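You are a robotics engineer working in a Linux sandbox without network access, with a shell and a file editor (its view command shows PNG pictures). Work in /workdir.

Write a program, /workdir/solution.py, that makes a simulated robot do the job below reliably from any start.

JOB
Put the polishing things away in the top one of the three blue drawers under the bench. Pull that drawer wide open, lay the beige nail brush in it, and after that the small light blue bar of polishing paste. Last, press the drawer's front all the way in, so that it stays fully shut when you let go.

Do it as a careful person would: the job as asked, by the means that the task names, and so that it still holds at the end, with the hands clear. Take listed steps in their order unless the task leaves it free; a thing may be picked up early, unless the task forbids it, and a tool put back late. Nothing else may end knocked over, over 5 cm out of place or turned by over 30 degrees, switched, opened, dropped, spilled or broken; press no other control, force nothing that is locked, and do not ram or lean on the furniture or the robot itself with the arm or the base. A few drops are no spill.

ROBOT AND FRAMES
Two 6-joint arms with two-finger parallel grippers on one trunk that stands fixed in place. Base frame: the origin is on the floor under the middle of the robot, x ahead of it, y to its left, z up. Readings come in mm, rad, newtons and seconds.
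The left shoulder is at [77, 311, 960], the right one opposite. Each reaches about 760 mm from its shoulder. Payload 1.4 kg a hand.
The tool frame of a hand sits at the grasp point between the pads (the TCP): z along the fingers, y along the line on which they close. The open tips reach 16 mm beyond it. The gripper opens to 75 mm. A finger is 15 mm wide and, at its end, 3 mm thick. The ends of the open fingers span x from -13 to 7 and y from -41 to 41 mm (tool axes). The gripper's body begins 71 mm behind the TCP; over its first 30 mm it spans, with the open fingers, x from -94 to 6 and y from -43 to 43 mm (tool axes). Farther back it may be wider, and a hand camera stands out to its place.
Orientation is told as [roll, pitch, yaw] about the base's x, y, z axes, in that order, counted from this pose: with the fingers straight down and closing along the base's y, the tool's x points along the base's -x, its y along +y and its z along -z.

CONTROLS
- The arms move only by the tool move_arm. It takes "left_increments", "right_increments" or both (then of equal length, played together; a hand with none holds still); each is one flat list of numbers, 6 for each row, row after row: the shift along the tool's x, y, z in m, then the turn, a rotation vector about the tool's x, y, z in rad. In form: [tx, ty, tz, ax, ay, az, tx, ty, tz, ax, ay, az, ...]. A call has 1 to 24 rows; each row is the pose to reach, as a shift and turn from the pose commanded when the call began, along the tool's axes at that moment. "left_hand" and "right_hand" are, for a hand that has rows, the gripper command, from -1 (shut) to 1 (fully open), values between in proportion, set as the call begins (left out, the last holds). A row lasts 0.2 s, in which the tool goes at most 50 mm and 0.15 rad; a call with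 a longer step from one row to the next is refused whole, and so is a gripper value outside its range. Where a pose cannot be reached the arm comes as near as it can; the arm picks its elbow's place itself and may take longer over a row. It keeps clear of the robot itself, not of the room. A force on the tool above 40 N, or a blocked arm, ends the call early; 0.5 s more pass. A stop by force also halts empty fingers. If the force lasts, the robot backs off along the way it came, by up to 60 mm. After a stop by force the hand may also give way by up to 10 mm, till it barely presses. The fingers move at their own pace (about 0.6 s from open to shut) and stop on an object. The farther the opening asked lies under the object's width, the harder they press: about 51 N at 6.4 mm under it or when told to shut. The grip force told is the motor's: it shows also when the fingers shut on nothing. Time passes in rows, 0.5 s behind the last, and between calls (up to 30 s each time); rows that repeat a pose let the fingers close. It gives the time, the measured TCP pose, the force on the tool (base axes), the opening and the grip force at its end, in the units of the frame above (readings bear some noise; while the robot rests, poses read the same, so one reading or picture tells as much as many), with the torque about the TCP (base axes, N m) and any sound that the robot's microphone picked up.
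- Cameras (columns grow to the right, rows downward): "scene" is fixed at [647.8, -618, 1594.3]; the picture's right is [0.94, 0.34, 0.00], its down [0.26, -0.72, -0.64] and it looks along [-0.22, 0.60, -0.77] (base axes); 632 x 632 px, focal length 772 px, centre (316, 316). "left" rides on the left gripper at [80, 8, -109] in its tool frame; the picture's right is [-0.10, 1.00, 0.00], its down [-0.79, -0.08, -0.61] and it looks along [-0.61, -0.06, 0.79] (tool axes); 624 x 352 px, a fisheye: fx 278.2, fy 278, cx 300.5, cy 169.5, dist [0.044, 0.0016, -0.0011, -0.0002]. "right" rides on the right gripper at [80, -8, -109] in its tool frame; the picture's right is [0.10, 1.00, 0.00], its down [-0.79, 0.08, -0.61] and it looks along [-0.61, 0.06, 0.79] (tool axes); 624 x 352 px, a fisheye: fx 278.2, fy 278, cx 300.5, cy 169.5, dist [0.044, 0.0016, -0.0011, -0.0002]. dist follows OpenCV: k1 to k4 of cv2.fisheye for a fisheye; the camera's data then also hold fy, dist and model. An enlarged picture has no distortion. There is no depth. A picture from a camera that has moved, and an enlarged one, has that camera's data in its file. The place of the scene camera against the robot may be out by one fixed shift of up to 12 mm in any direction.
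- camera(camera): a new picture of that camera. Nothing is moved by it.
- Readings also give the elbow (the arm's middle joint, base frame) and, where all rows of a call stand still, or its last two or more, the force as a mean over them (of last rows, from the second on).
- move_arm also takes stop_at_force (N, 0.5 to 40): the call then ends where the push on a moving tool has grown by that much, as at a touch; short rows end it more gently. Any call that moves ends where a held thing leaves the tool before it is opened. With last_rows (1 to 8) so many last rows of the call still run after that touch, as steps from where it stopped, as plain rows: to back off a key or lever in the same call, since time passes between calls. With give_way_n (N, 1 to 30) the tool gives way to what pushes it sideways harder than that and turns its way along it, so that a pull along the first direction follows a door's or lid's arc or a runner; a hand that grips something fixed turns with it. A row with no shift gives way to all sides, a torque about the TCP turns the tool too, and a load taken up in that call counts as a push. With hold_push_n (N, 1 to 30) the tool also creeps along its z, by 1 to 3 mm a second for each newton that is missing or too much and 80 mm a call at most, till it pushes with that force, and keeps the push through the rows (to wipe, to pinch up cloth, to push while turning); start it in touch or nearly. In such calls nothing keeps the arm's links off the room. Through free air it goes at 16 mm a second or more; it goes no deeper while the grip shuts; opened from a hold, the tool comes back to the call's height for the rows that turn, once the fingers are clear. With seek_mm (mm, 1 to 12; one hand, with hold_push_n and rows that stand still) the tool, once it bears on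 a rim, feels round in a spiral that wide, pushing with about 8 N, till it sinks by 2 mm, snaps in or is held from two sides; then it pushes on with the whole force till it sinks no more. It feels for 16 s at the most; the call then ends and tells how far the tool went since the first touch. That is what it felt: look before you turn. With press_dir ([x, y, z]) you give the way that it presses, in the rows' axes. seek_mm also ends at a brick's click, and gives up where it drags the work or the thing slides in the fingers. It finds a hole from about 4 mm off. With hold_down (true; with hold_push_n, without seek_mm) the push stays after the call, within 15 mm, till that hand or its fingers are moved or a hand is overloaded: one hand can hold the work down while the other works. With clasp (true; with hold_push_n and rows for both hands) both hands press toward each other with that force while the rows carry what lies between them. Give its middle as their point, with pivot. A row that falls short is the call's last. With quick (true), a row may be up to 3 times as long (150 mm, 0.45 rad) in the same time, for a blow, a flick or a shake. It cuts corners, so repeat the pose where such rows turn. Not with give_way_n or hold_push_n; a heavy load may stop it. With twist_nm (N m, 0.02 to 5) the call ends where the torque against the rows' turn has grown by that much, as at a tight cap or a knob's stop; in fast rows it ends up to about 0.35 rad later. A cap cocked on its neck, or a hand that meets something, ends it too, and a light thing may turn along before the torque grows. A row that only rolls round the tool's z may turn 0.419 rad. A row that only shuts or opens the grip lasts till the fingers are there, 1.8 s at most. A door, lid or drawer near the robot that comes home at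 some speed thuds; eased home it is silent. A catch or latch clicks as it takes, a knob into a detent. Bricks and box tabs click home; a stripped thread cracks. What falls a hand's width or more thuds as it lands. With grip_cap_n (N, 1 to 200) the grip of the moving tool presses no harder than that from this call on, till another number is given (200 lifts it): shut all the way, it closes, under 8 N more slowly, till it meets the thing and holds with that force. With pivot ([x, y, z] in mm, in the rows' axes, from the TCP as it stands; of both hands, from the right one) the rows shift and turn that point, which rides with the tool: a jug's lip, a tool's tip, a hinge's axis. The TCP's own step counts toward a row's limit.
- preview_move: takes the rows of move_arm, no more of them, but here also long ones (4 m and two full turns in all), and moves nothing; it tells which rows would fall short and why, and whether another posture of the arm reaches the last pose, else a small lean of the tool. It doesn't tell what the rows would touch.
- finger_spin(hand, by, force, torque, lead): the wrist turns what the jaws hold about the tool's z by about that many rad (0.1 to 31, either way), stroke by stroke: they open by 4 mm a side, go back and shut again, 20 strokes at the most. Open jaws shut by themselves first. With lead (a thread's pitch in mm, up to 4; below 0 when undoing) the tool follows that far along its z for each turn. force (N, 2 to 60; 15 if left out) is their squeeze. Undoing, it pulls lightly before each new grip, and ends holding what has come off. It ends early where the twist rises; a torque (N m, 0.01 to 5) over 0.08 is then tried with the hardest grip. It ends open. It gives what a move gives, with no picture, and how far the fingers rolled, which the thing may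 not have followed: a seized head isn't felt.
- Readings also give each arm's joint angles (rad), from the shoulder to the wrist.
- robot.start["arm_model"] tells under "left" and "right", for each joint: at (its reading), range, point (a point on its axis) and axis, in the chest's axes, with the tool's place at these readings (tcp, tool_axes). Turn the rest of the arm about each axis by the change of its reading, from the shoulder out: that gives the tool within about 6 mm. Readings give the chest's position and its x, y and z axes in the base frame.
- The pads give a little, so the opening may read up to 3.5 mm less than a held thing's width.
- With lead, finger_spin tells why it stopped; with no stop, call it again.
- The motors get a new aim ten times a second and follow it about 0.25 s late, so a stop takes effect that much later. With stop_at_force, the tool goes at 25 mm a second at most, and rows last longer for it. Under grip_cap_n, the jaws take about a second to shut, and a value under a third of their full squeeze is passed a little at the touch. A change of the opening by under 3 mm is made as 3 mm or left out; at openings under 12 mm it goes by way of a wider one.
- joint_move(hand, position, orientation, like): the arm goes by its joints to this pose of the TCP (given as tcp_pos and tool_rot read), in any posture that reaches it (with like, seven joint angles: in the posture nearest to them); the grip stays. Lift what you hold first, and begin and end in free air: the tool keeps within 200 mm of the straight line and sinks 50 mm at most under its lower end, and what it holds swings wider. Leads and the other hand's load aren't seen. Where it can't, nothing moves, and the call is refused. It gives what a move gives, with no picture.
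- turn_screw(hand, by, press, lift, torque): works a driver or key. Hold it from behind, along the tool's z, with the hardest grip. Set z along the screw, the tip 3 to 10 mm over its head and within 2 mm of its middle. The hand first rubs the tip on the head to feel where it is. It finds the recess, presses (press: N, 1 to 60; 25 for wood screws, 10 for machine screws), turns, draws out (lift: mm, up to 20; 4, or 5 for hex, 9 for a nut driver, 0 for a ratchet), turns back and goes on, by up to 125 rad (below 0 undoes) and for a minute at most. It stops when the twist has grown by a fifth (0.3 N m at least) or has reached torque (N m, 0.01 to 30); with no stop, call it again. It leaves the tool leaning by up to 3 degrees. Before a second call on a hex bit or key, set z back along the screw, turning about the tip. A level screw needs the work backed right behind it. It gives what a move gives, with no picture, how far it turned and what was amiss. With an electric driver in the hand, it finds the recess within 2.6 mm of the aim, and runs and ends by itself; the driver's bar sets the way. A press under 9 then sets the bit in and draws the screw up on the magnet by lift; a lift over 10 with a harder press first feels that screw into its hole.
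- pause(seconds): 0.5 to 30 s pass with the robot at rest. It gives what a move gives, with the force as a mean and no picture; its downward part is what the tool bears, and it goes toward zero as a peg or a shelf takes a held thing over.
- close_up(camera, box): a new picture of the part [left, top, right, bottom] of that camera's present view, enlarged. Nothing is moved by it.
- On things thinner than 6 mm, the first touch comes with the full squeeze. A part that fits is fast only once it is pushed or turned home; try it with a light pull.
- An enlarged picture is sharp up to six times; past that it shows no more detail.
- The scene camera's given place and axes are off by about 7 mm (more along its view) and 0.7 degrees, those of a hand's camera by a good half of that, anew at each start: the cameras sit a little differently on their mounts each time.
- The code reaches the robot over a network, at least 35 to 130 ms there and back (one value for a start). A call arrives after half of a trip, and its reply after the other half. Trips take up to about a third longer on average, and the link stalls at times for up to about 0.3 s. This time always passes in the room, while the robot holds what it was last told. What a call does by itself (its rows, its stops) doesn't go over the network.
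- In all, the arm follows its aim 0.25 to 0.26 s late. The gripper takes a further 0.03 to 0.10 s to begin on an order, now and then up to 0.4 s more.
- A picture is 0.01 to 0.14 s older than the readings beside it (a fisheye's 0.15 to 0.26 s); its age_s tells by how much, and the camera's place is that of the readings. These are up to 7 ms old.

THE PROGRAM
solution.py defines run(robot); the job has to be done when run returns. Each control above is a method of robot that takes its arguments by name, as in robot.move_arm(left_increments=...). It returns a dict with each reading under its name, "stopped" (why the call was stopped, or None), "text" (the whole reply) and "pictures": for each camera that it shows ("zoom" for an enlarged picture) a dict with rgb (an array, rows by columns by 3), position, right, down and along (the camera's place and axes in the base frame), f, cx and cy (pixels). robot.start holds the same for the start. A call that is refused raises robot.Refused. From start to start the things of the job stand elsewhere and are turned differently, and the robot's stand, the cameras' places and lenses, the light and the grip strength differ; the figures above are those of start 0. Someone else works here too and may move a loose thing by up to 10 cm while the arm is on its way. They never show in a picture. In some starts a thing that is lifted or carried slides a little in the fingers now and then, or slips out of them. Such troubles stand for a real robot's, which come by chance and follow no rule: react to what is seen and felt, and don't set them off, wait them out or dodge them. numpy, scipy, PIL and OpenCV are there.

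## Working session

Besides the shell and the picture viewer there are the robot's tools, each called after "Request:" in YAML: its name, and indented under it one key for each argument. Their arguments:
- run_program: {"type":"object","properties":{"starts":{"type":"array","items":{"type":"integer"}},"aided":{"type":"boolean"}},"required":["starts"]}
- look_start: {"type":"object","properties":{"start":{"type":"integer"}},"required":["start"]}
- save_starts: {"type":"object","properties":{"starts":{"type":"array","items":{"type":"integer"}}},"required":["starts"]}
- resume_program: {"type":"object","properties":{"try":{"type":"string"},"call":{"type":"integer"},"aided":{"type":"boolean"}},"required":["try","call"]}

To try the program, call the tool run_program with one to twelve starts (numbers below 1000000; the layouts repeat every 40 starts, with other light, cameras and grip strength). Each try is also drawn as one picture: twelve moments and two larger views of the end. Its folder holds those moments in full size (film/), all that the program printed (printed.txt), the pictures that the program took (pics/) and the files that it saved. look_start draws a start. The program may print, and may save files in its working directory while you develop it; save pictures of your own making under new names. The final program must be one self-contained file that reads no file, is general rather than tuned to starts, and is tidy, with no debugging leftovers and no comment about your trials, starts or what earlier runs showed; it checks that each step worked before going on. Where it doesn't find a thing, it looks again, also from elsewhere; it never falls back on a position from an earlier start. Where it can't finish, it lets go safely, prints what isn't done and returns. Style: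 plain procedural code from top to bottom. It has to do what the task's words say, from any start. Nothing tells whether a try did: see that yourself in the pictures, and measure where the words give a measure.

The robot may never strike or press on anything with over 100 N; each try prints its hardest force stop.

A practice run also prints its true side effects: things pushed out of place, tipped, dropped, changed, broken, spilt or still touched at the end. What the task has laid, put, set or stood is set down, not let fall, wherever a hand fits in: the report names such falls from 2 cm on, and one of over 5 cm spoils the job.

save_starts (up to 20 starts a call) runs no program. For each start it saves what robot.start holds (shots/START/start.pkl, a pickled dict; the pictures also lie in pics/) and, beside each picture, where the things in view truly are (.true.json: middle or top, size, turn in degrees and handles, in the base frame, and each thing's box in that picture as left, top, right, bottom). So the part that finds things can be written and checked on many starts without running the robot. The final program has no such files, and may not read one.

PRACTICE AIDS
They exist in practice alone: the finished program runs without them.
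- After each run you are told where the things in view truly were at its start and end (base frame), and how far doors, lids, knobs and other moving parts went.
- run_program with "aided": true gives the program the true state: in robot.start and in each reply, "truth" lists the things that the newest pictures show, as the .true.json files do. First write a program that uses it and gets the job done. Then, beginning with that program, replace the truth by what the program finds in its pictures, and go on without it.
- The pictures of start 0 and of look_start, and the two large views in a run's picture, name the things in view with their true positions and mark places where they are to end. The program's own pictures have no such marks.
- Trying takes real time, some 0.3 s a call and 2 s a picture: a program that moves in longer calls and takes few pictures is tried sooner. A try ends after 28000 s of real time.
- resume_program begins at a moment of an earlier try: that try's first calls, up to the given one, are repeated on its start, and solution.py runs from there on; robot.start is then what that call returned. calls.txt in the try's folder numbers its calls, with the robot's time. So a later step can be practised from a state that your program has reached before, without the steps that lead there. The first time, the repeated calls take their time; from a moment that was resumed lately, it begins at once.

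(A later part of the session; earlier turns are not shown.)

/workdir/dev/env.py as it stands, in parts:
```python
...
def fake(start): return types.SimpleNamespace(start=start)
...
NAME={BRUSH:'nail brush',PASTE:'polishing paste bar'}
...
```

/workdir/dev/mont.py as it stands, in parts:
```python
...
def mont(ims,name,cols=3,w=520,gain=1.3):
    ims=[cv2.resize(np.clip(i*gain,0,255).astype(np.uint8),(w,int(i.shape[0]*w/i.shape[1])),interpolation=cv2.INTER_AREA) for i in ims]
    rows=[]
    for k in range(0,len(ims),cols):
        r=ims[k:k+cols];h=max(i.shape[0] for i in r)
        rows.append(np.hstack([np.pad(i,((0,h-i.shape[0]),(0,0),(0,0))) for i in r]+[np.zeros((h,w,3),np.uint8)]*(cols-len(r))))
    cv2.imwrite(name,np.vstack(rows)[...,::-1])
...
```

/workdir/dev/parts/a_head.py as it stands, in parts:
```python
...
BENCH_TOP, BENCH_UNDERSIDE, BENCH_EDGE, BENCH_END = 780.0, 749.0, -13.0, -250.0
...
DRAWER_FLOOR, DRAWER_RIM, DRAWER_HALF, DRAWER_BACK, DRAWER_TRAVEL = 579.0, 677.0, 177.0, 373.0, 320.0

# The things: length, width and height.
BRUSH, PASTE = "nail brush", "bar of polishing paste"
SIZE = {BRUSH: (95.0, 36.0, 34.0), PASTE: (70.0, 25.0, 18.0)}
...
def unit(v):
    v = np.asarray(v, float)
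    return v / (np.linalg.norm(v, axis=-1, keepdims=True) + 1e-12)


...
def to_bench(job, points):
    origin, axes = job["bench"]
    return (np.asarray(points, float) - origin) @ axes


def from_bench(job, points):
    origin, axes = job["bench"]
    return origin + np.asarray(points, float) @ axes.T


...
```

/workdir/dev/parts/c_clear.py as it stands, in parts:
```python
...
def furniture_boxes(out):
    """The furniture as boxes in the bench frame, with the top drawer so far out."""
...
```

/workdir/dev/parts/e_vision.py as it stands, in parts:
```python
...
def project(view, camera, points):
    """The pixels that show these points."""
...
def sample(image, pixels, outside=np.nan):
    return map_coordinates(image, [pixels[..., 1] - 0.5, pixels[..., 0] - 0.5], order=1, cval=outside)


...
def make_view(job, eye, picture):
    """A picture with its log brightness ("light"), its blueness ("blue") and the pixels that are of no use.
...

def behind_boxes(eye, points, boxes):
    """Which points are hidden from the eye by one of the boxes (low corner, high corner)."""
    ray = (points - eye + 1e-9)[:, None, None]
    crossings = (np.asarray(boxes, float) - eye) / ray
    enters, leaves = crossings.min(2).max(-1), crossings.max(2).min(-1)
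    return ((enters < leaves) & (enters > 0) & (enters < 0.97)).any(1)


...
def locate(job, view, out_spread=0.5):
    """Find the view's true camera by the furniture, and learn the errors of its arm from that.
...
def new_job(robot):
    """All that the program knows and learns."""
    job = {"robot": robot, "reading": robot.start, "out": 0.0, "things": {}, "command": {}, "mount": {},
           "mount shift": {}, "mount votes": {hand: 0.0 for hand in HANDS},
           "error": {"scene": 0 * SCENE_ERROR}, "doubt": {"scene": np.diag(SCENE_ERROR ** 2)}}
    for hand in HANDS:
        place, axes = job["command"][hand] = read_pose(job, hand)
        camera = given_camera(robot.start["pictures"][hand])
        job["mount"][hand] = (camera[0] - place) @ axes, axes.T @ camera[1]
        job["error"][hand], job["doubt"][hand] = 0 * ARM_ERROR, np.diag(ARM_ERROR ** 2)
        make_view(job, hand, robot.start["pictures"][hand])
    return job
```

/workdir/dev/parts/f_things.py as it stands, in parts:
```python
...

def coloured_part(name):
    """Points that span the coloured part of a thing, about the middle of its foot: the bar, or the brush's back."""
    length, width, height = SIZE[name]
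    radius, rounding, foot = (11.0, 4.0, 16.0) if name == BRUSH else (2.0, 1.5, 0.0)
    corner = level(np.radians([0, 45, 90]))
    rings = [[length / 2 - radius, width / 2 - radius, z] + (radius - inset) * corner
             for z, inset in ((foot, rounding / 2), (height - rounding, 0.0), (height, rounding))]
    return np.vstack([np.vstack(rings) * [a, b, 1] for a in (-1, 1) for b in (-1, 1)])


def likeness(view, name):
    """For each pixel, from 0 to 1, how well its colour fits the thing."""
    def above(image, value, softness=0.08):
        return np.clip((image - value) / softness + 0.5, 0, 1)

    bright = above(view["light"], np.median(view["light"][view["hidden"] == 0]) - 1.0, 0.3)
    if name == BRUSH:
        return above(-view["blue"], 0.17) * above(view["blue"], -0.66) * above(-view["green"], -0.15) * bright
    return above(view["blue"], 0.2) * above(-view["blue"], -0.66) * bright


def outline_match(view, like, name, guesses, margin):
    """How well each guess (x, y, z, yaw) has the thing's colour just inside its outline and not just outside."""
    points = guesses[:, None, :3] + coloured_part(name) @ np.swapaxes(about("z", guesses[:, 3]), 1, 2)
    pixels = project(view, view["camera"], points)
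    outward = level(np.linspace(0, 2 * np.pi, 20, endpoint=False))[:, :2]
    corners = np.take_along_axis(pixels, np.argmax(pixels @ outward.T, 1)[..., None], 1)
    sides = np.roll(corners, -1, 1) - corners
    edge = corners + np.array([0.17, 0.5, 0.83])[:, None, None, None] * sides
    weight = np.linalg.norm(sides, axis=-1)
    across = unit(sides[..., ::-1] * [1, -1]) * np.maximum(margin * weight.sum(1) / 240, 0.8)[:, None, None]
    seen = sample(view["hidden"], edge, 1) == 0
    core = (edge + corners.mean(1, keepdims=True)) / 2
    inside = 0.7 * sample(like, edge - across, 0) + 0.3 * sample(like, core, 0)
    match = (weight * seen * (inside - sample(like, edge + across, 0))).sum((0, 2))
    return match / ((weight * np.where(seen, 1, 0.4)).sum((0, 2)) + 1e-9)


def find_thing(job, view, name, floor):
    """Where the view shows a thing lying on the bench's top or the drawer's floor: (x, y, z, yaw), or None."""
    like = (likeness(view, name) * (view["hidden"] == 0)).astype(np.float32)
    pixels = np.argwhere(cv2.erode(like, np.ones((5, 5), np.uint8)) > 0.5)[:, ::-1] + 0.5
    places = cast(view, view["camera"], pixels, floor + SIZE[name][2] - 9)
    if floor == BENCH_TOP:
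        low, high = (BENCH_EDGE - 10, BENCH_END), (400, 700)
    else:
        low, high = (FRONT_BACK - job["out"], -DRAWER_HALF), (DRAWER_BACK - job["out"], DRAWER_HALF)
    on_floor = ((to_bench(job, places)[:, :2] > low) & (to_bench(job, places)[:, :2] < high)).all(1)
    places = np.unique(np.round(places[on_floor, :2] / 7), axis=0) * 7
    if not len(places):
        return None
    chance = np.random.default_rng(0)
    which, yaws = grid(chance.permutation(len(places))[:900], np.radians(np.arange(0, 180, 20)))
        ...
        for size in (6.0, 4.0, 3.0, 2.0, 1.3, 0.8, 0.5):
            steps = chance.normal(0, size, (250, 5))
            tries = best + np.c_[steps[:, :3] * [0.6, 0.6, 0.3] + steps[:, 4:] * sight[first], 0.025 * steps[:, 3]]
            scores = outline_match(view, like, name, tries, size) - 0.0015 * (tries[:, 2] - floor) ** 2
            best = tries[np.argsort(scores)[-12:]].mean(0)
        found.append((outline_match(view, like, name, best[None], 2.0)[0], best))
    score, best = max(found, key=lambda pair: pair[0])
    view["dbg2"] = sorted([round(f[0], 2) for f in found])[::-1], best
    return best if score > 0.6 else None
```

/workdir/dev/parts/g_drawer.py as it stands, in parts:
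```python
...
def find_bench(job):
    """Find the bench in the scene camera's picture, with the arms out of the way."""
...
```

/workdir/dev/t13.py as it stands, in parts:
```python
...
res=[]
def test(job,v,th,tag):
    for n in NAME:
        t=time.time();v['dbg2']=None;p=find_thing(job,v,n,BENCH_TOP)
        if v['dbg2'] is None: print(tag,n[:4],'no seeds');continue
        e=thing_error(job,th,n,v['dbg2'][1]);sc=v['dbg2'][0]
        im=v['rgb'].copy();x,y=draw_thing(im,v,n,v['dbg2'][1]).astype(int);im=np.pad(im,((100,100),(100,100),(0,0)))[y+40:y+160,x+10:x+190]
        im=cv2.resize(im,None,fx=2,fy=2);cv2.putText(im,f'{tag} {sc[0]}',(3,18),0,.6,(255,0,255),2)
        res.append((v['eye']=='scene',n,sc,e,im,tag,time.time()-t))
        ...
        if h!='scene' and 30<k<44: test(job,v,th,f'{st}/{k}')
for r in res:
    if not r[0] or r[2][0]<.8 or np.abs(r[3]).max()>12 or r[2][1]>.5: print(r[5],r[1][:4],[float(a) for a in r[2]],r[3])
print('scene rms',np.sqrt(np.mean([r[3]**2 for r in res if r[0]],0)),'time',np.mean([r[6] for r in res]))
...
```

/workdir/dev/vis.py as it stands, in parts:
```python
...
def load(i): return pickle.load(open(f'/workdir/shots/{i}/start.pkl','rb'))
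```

View /workdir/pics/m1.png

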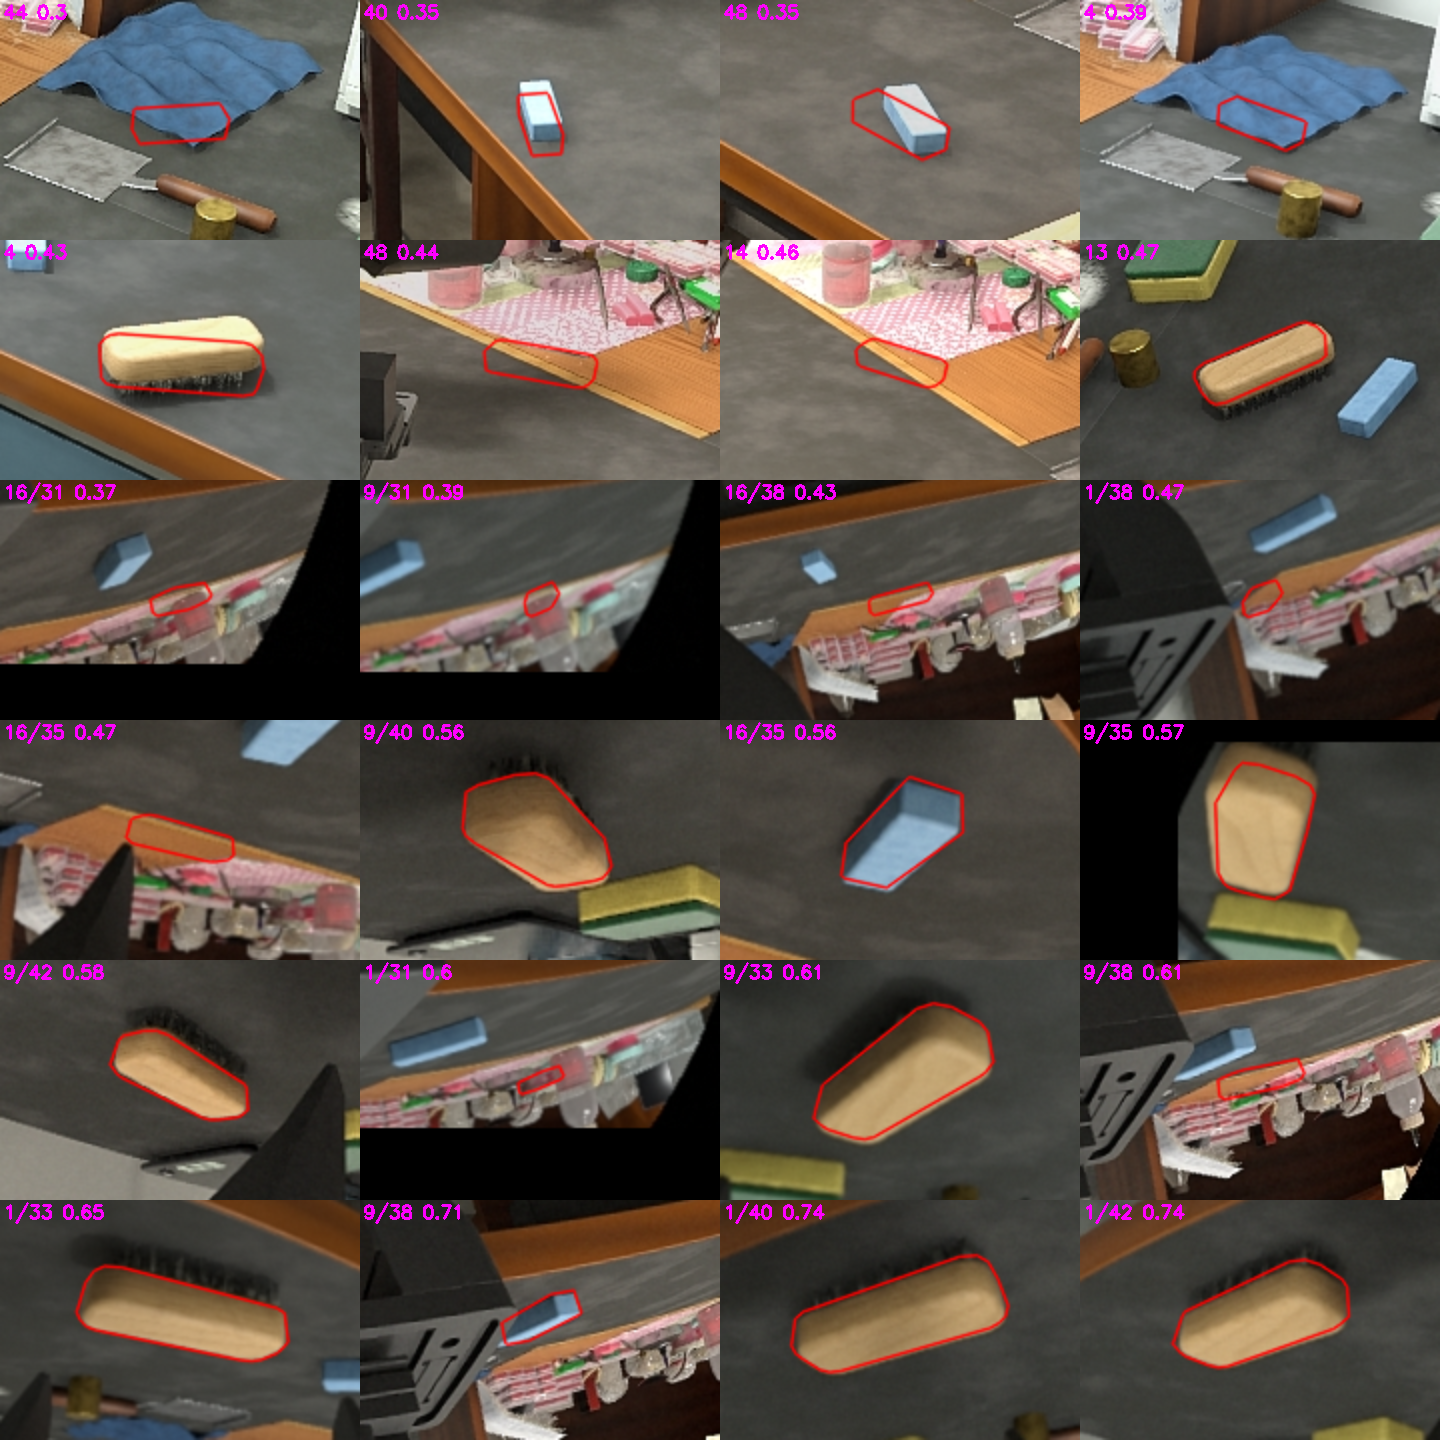

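```bash
cd /workdir; python3 - <<'EOF'
s=open('dev/parts/f_things.py').read()
s=s.replace('''    radius, rounding, foot = (11.0, 4.0, 16.0) if name == BRUSH else (2.0, 1.5, 0.0)''','''    radius, rounding, foot = SHAPE[name]''')
s=s.replace("def coloured_part","SHAPE = {BRUSH: (11.0, 4.0, 14.0), PASTE: (2.0, 1.5, 0.0)}\nBLEED = 0.7\n\n\ndef coloured_part")
i=s.index('def likeness');j=s.index('def outline_match')
s=s[:i]+'''def likeness(view, name, floor):
    """For each pixel, from 0 to 1, how well its colour fits the thing. On the dark bench, its top may glare."""
    def above(image, value, softness=0.08):
        return np.clip((image - value) / softness + 0.5, 0, 1)

    tint = view["blue"] * (-1 if name == BRUSH else 1)
    brightest = view["rgb"].max(2).astype(np.float32)
    glare = above(brightest, 0.93 * np.percentile(brightest, 99.8), 12) * above(tint, -0.06) * (floor == BENCH_TOP)
    coloured = above(tint, 0.19) * above(-tint, -0.66) * above(-view["green"], -0.15)
    return np.maximum(coloured * above(view["light"], np.median(view["light"]) - 1.1, 0.3), glare), coloured


'''+s[j:]
s=s.replace('''    across = unit(sides[..., ::-1] * [1, -1]) * np.maximum(margin * weight.sum(1) / 240, 0.8)[:, None, None]
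''','''    across = unit(sides[..., ::-1] * [1, -1])
    edge = edge + BLEED * across
    across = across * (1.0 + margin * weight.sum(1) / 300)[:, None, None]
''')
s=s.replace('''    like = (likeness(view, name) * (view["hidden"] == 0)).astype(np.float32)
    pixels = np.argwhere(cv2.erode(like, np.ones((5, 5), np.uint8)) > 0.5)[:, ::-1] + 0.5
''','''    like, coloured = likeness(view, name, floor)
    near_colour = cv2.dilate(coloured, np.ones((15, 15), np.uint8)) > 0.5
    pixels = np.argwhere((cv2.erode(like, np.ones((5, 5), np.uint8)) > 0.5) & near_colour & (view["hidden"] == 0))[:, ::-1] + 0.5
''')
s=s.replace("(400, 700)","(320, 650)")
open('dev/parts/f_things.py','w').write(s)
s=open('dev/t13.py').read()
s=s[:s.index('for r in res:')].replace("def test(job,v,th,tag):","V=[]\ndef test(job,v,th,tag):\n    V.append((dict(job),v,th,tag));return\ndef test2(job,v,th,tag):")
s+='''
for shape,BLEED in [((11,4,14),.7),((11,4,12),.7),((11,4,14),1.1),((8,4,14),.7),((14,4,14),.7),((11,2,14),.7),((11,6,14),.7),((11,4,14),.3)]:
    SHAPE[BRUSH]=shape;res=[]
    for a in V[::2]+V[41::2]: 
        with contextlib.redirect_stdout(io.StringIO()): test2(*a)
    o=[]
    for n in NAME:
        for sc in(1,0):
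            R=[r for r in res if r[0]==sc and r[1]==n and np.abs(r[3][:2]).max()<45];o.append('%d %.3f z%.1f'%(len(R),np.mean([r[2][0] for r in R]),np.mean([r[3][2] for r in R])))
    print(shape,BLEED,o)
'''
open('dev/t14.py','w').write(s)
EOF
python3 dev/t14.py | tail -8
```

```text
(11, 4, 14) 0.7 ['19 0.972 z0.6', '10 0.961 z3.1', '20 0.970 z-0.4', '17 0.897 z1.3']
(11, 4, 12) 0.7 ['19 0.982 z0.2', '11 0.938 z2.4', '20 0.970 z-0.4', '17 0.897 z1.3']
(11, 4, 14) 1.1 ['19 0.972 z0.6', '10 0.961 z3.1', '20 0.970 z-0.4', '17 0.897 z1.3']
(8, 4, 14) 0.7 ['20 0.960 z0.3', '11 0.946 z2.1', '20 0.970 z-0.4', '17 0.897 z1.3']
(14, 4, 14) 0.7 ['20 0.929 z1.2', '11 0.938 z3.8', '20 0.970 z-0.4', '17 0.897 z1.3']
(11, 2, 14) 0.7 ['20 0.974 z-0.4', '11 0.944 z1.2', '20 0.970 z-0.4', '17 0.897 z1.3']
(11, 6, 14) 0.7 ['19 0.892 z1.5', '11 0.915 z4.6', '20 0.970 z-0.4', '17 0.897 z1.3']
(11, 4, 14) 0.3 ['19 0.972 z0.6', '10 0.961 z3.1', '20 0.970 z-0.4', '17 0.897 z1.3']
```

```bash
cd /workdir; sed -i 's/BRUSH: (11.0, 4.0, 14.0)/BRUSH: (10.5, 2.5, 14.0)/' dev/parts/f_things.py; sed -i 's/r\[2\]\[1\]>.5/r[2][1]>.55/; s/np.abs(r\[3\]).max()>12/np.abs(r[3]).max()>25/' dev/t13.py; python3 dev/t13.py | grep -v ^bench
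```

```text
9/40 bar  no seeds
4 nail [1.0, 0.56, 0.46] [ 4.7  1.6 -0.7 -0.1]
5 bar  [1.0, 0.72, 0.45] [ 0.6  4.6  0.2 -1.1]
8 bar  [0.99, 0.57, 0.37] [ 4.8  0.7 -0.2 -0.3]
11 bar  [0.99, 0.74, 0.73] [ 1.8  3.  -1.   0.8]
15 nail [1.0, 0.57, 0.4] [ 8.7 22.4 -1.1  0.5]
16 nail [1.0, 0.57, 0.46] [-4.8 -3.  -0.1 -0.2]
16 bar  [0.99, 0.91, 0.9] [  0.7 -15.5  -1.2   0.2]
17 nail [1.0, 0.67, 0.48] [2.9 0.8 0.9 0.6]
17 bar  [0.99, 0.61, 0.35] [ 6.4  3.3  0.3 -0.4]
18 bar  [0.99, 0.74, 0.74] [ 4.   7.6 -0.6 -0.1]
19 nail [1.0, 0.56, 0.43] [ 1.4  0.6  0.4 -0.6]
19 bar  [1.0, 0.75, 0.47] [ 2.6  1.1  0.  -1.1]
41 bar  [1.0, 0.56, 0.56] [ 4.7  6.1 -0.5  0.3]
45 bar  [0.99, 0.59, 0.53] [ 5.7  9.3 -0.5  1.7]
46 nail [1.0, 0.59, 0.49] [ 3.5 -0.4 -0.3 -1.3]
48 nail [0.76, 0.4, 0.4] [ 3.1  1.9  0.1 -0.4]
48 bar  [0.7, 0.35, 0.31] [4.4 2.8 0.4 1.5]
49 nail [1.0, 0.56, 0.51] [ 0.4 -2.1 -0.3 -1.4]
49 bar  [1.0, 0.7, 0.4] [ 1.4 -8.5 -0.5  0.9]
51 nail [1.0, 0.56, 0.5] [  4.1 -36.   -0.7  -0.1]
51 bar  [0.99, 0.99, 0.88] [  3.9 -32.6  -0.9  -1.6]
56 nail [1.0, 0.6, 0.57] [-4.1 -4.6 -0.7  0.3]
56 bar  [0.98, 0.98, 0.39] [ -0.1 -16.2  -0.6  -0.8]
57 nail [1.0, 0.56, 0.5] [2.6 0.5 0.3 0.1]
58 bar  [0.97, 0.97, 0.96] [ 2.9  2.3 -0.9 -0.9]
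59 nail [0.98, 0.57, 0.5] [ 1.9 15.8  0.6  0.5]
59 bar  [1.0, 0.72, 0.51] [ 3.5 19.7 -0.6 -1.2]
1/31 nail [0.57, 0.34, 0.3] [138.3 534.1   2.7  28.2]
1/31 bar  [0.32, 0.25, 0.2] [-8.8 20.9 -0.4 -2.9]
1/33 nail [1.0, 0.66, 0.46] [ 5.  10.9  1.2 -1.7]
1/33 bar  [0.95, 0.62, 0.58] [ 4.3 14.9  2.6 -1.9]
1/35 nail [1.0, 0.76, 0.61] [5.7 8.6 0.5 3.5]
1/35 bar  [1.0, 0.57, 0.57] [ 3.8 11.2  2.   0.8]
1/38 nail [0.68, 0.62, 0.52] [199.1 409.4  -0.4  -5.1]
1/38 bar  [1.0, 0.59, 0.53] [10.3  4.5  0.5 -0.1]
1/40 nail [1.0, 0.44, 0.42] [ 2.6 -0.4 -0.9  0.4]
1/40 bar  [1.0, 0.56, 0.31] [ 2.   1.  -0.1 -0.5]
1/42 nail [1.0, 0.46, 0.42] [ 3.2  0.5 -1.9  0.2]
1/42 bar  [1.0, 0.51, 0.4] [ 1.5  2.8 -0.3 -0.6]
9/31 nail [0.49, 0.39, 0.37] [123.2 577.    1.5  64.3]
9/31 bar  [0.21, 0.19, 0.19] [-13.5  24.8  -0.7 -26.2]
9/33 nail [1.0, 0.53, 0.52] [10.1  2.9  3.8  0.3]
9/33 bar  [1.0, 0.55, 0.38] [6.1 4.8 3.5 4.4]
9/35 nail [0.81, 0.46, 0.41] [5.6 2.2 3.1 0.1]
9/35 bar  [1.0, 0.42, 0.32] [ 3.6  5.1  4.4 -1.1]
9/38 nail [0.7, 0.68, 0.62] [ 66.5 340.3   1.9 -52.9]
9/38 bar  [0.84, 0.59, 0.55] [17.7 10.5 -1.2 11.9]
9/40 nail [0.95, 0.41, 0.38] [ 8.1 -1.6  5.   0.7]
9/42 nail [1.0, 0.53, 0.27] [ 4.3 -0.6  1.  -0.9]
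9/42 bar  [1.0, 0.59, 0.49] [2.9 2.5 3.6 0. ]
16/31 nail [0.48, 0.38, 0.36] [ 71.5 486.1   2.1  63.4]
16/31 bar  [0.99, 0.94, 0.42] [11.3 -2.6 -1.5  0.1]
16/33 nail [1.0, 0.6, 0.41] [ 5.4 -4.4  3.5 -1.4]
16/33 bar  [1.0, 0.44, 0.41] [ 4.2  6.1  2.8 -2.1]
16/35 nail [0.55, 0.43, 0.42] [143.6 427.    0.7 -80.8]
16/35 bar  [0.95, 0.42, 0.41] [ 4.4  4.   7.7 -1.5]
16/38 nail [0.52, 0.46, 0.39] [ 84.3 480.7   1.8 -77.3]
16/38 bar  [0.99, 0.55, 0.53] [ 9.9 -2.3 -0.2 -0.1]
16/40 nail [0.85, 0.85, 0.7] [ 9.4  4.1 -0.5 -0.9]
16/40 bar  [1.0, 0.44, 0.32] [ 8.6  6.2 -0.1  0.4]
16/42 nail [0.77, 0.7, 0.61] [-6.3 22.1  0.7 -1.8]
16/42 bar  [1.0, 0.59, 0.53] [ 8.4 15.9 -0.3  1.5]
scene rms [4.1 9.6 0.6 0.9] time 0.09556809093641198
```

View /workdir/pics/m1.png

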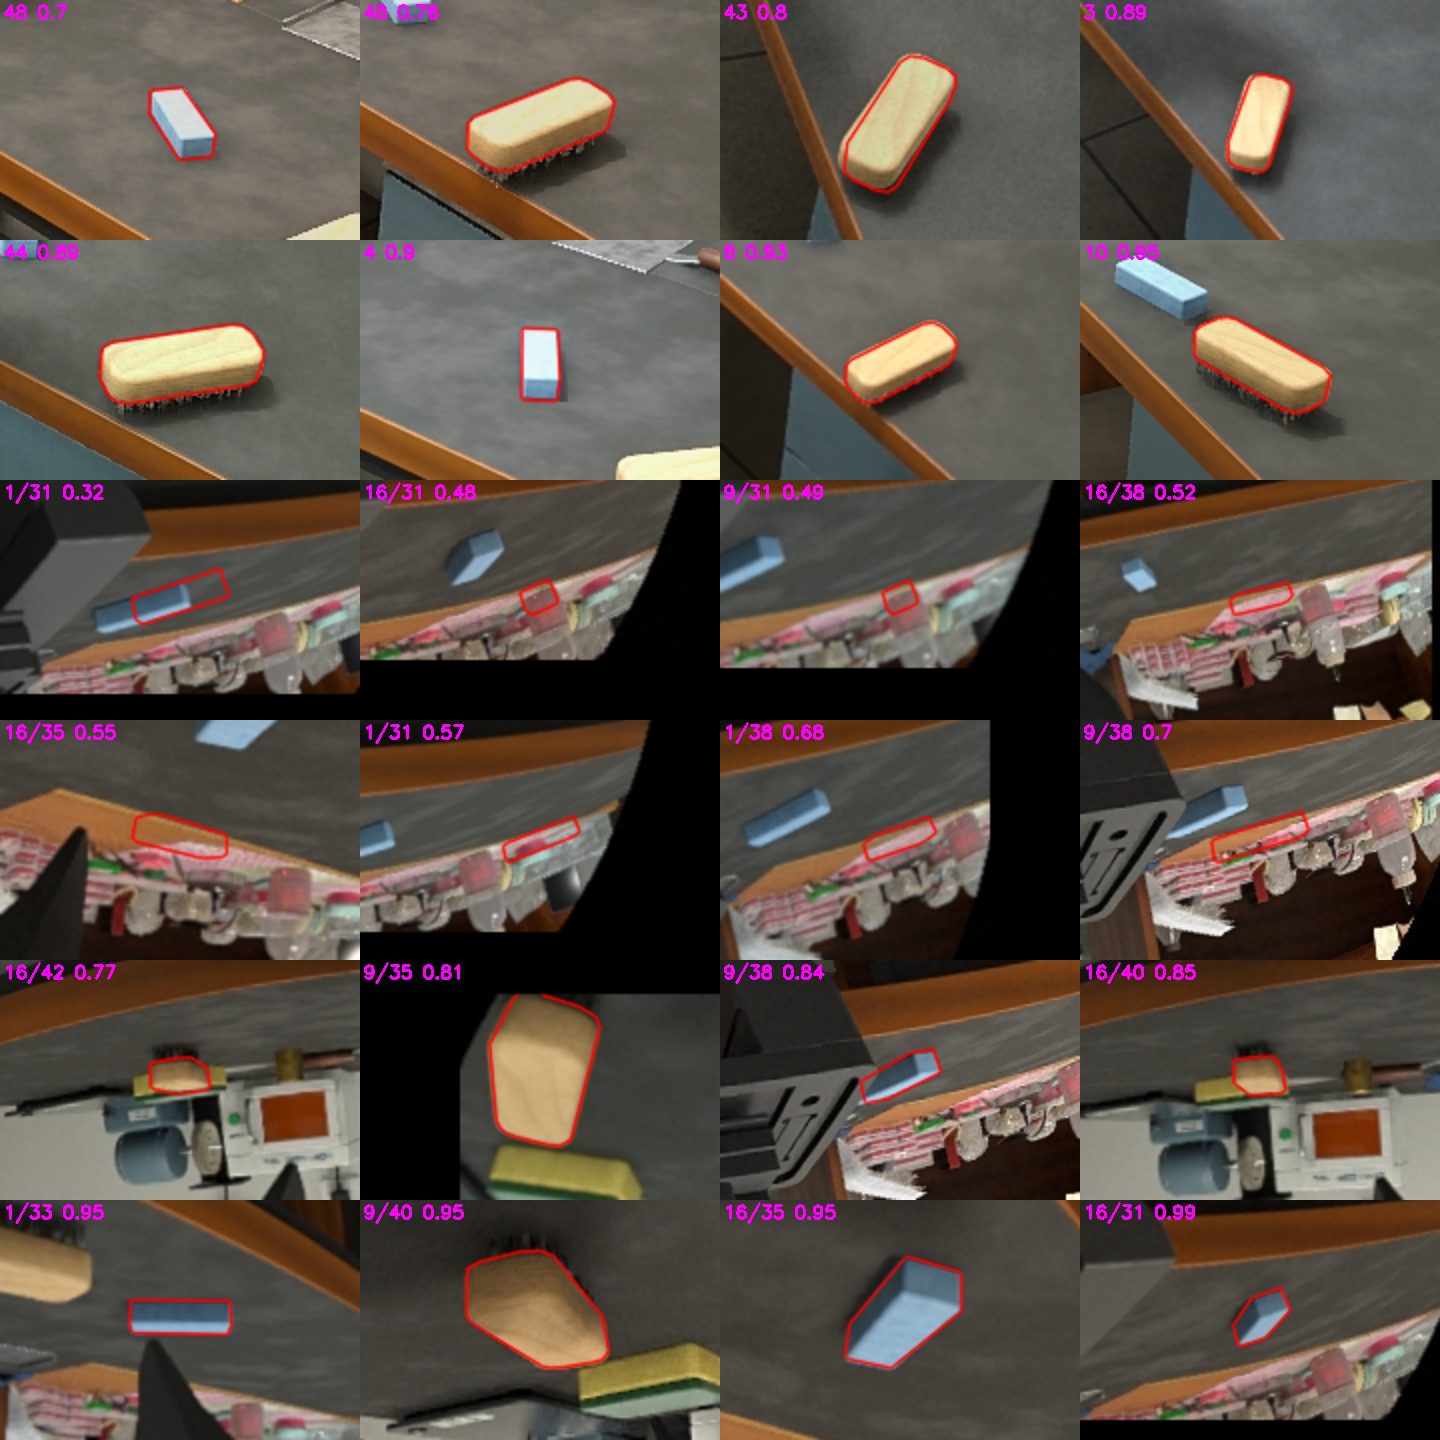

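```bash
cd /workdir; python3 - <<'EOF'
s=open('dev/parts/f_things.py').read()
s=s.replace('''above(-view["green"], -0.15)
''','''above(-np.abs(view["green"] - 0.04), -0.11, 0.04)
''').replace("score > 0.6 else","score > (0.65 if floor == BENCH_TOP else 0.45) else")
s+='''

def see_contents(job, view):
    """Note which spots of the open drawer's floor the view shows to be taken, and which free."""
    out = job["out"]
    spots = DRAWER_SPOTS - [out, 0, 0]
    pixels = project(view, view["camera"], from_bench(job, spots))
    hidden = cv2.dilate(view["hidden"], np.ones((9, 9), np.uint8))
    walls = [(np.subtract(low, 5), np.add(high, 5)) for low, high in furniture_boxes(out) if high[2] > DRAWER_FLOOR]
    seen = (sample(hidden, pixels, 1) == 0) & ~behind_boxes(to_bench(job, view["camera"][0]), spots, walls, 1.0)
    detail = np.abs(view["light"] - cv2.GaussianBlur(view["light"], (0, 0), 2.5))
    taken = cv2.dilate(((detail > 0.05) | (np.abs(view["blue"]) > 0.22)).astype(np.uint8), np.ones((3, 3), np.uint8))
    job["taken"] = np.where(seen, sample(taken, pixels, 0) > 0, job["taken"])
    return seen
'''
open('dev/parts/f_things.py','w').write(s)
s=open('dev/parts/e_vision.py').read()
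s=s.replace("def behind_boxes(eye, points, boxes):","def behind_boxes(eye, points, boxes, share=0.97):").replace("enters < 0.97","enters < share")
s=s.replace('''"things": {}, "command"''','''"things": {}, "held": None, "taken": np.zeros(len(DRAWER_SPOTS), bool), "command"''')
open('dev/parts/e_vision.py','w').write(s)
s=open('dev/parts/a_head.py').read()
s=s.replace('''
# The things: length''','''DRAWER_SPOTS = np.mgrid[70:356:5, -160:161:5, 579:580].reshape(3, -1).T.astype(float)

# The things: length''')
open('dev/parts/a_head.py','w').write(s)
EOF
cat > dev/t15.py <<'EOF'
from env import *
ims=[]
for st in (1,9,16):
    log,notes=pickle.load(open(f'runs/006_start{st}/log.pkl','rb'))
    r=fake(log[0]);r.camera=lambda camera:log[1];job=new_job(r);find_bench(job)
    for k,e in enumerate(log):
        if 'left_tcp_pos' in e: job['reading']=e
        if e['call']!='camera' or k<2: continue
        h=e['args']['camera'];job['out']=318. if 24<k<46 else 0.
        v=locate(job,make_view(job,h,e['pictures'][h]),20. if job['out'] else .5)
        if k in(31,38,44):
            job['taken'][:]=0;seen=see_contents(job,v);im=v['rgb'].copy()
            for p,s,t in zip(project(v,v['camera'],from_bench(job,DRAWER_SPOTS-[318,0,0])),seen,job['taken']):
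                if s: cv2.circle(im,(int(p[0]),int(p[1])),int(t),(255,0,0) if t else (0,255,0),-1)
            ims.append(im)
ims.sort(key=lambda i:i.shape[0]);mont(ims,'pics/m1.png',gain=1.)
EOF
python3 dev/t15.py >/dev/null
```

```text
(no output)
```

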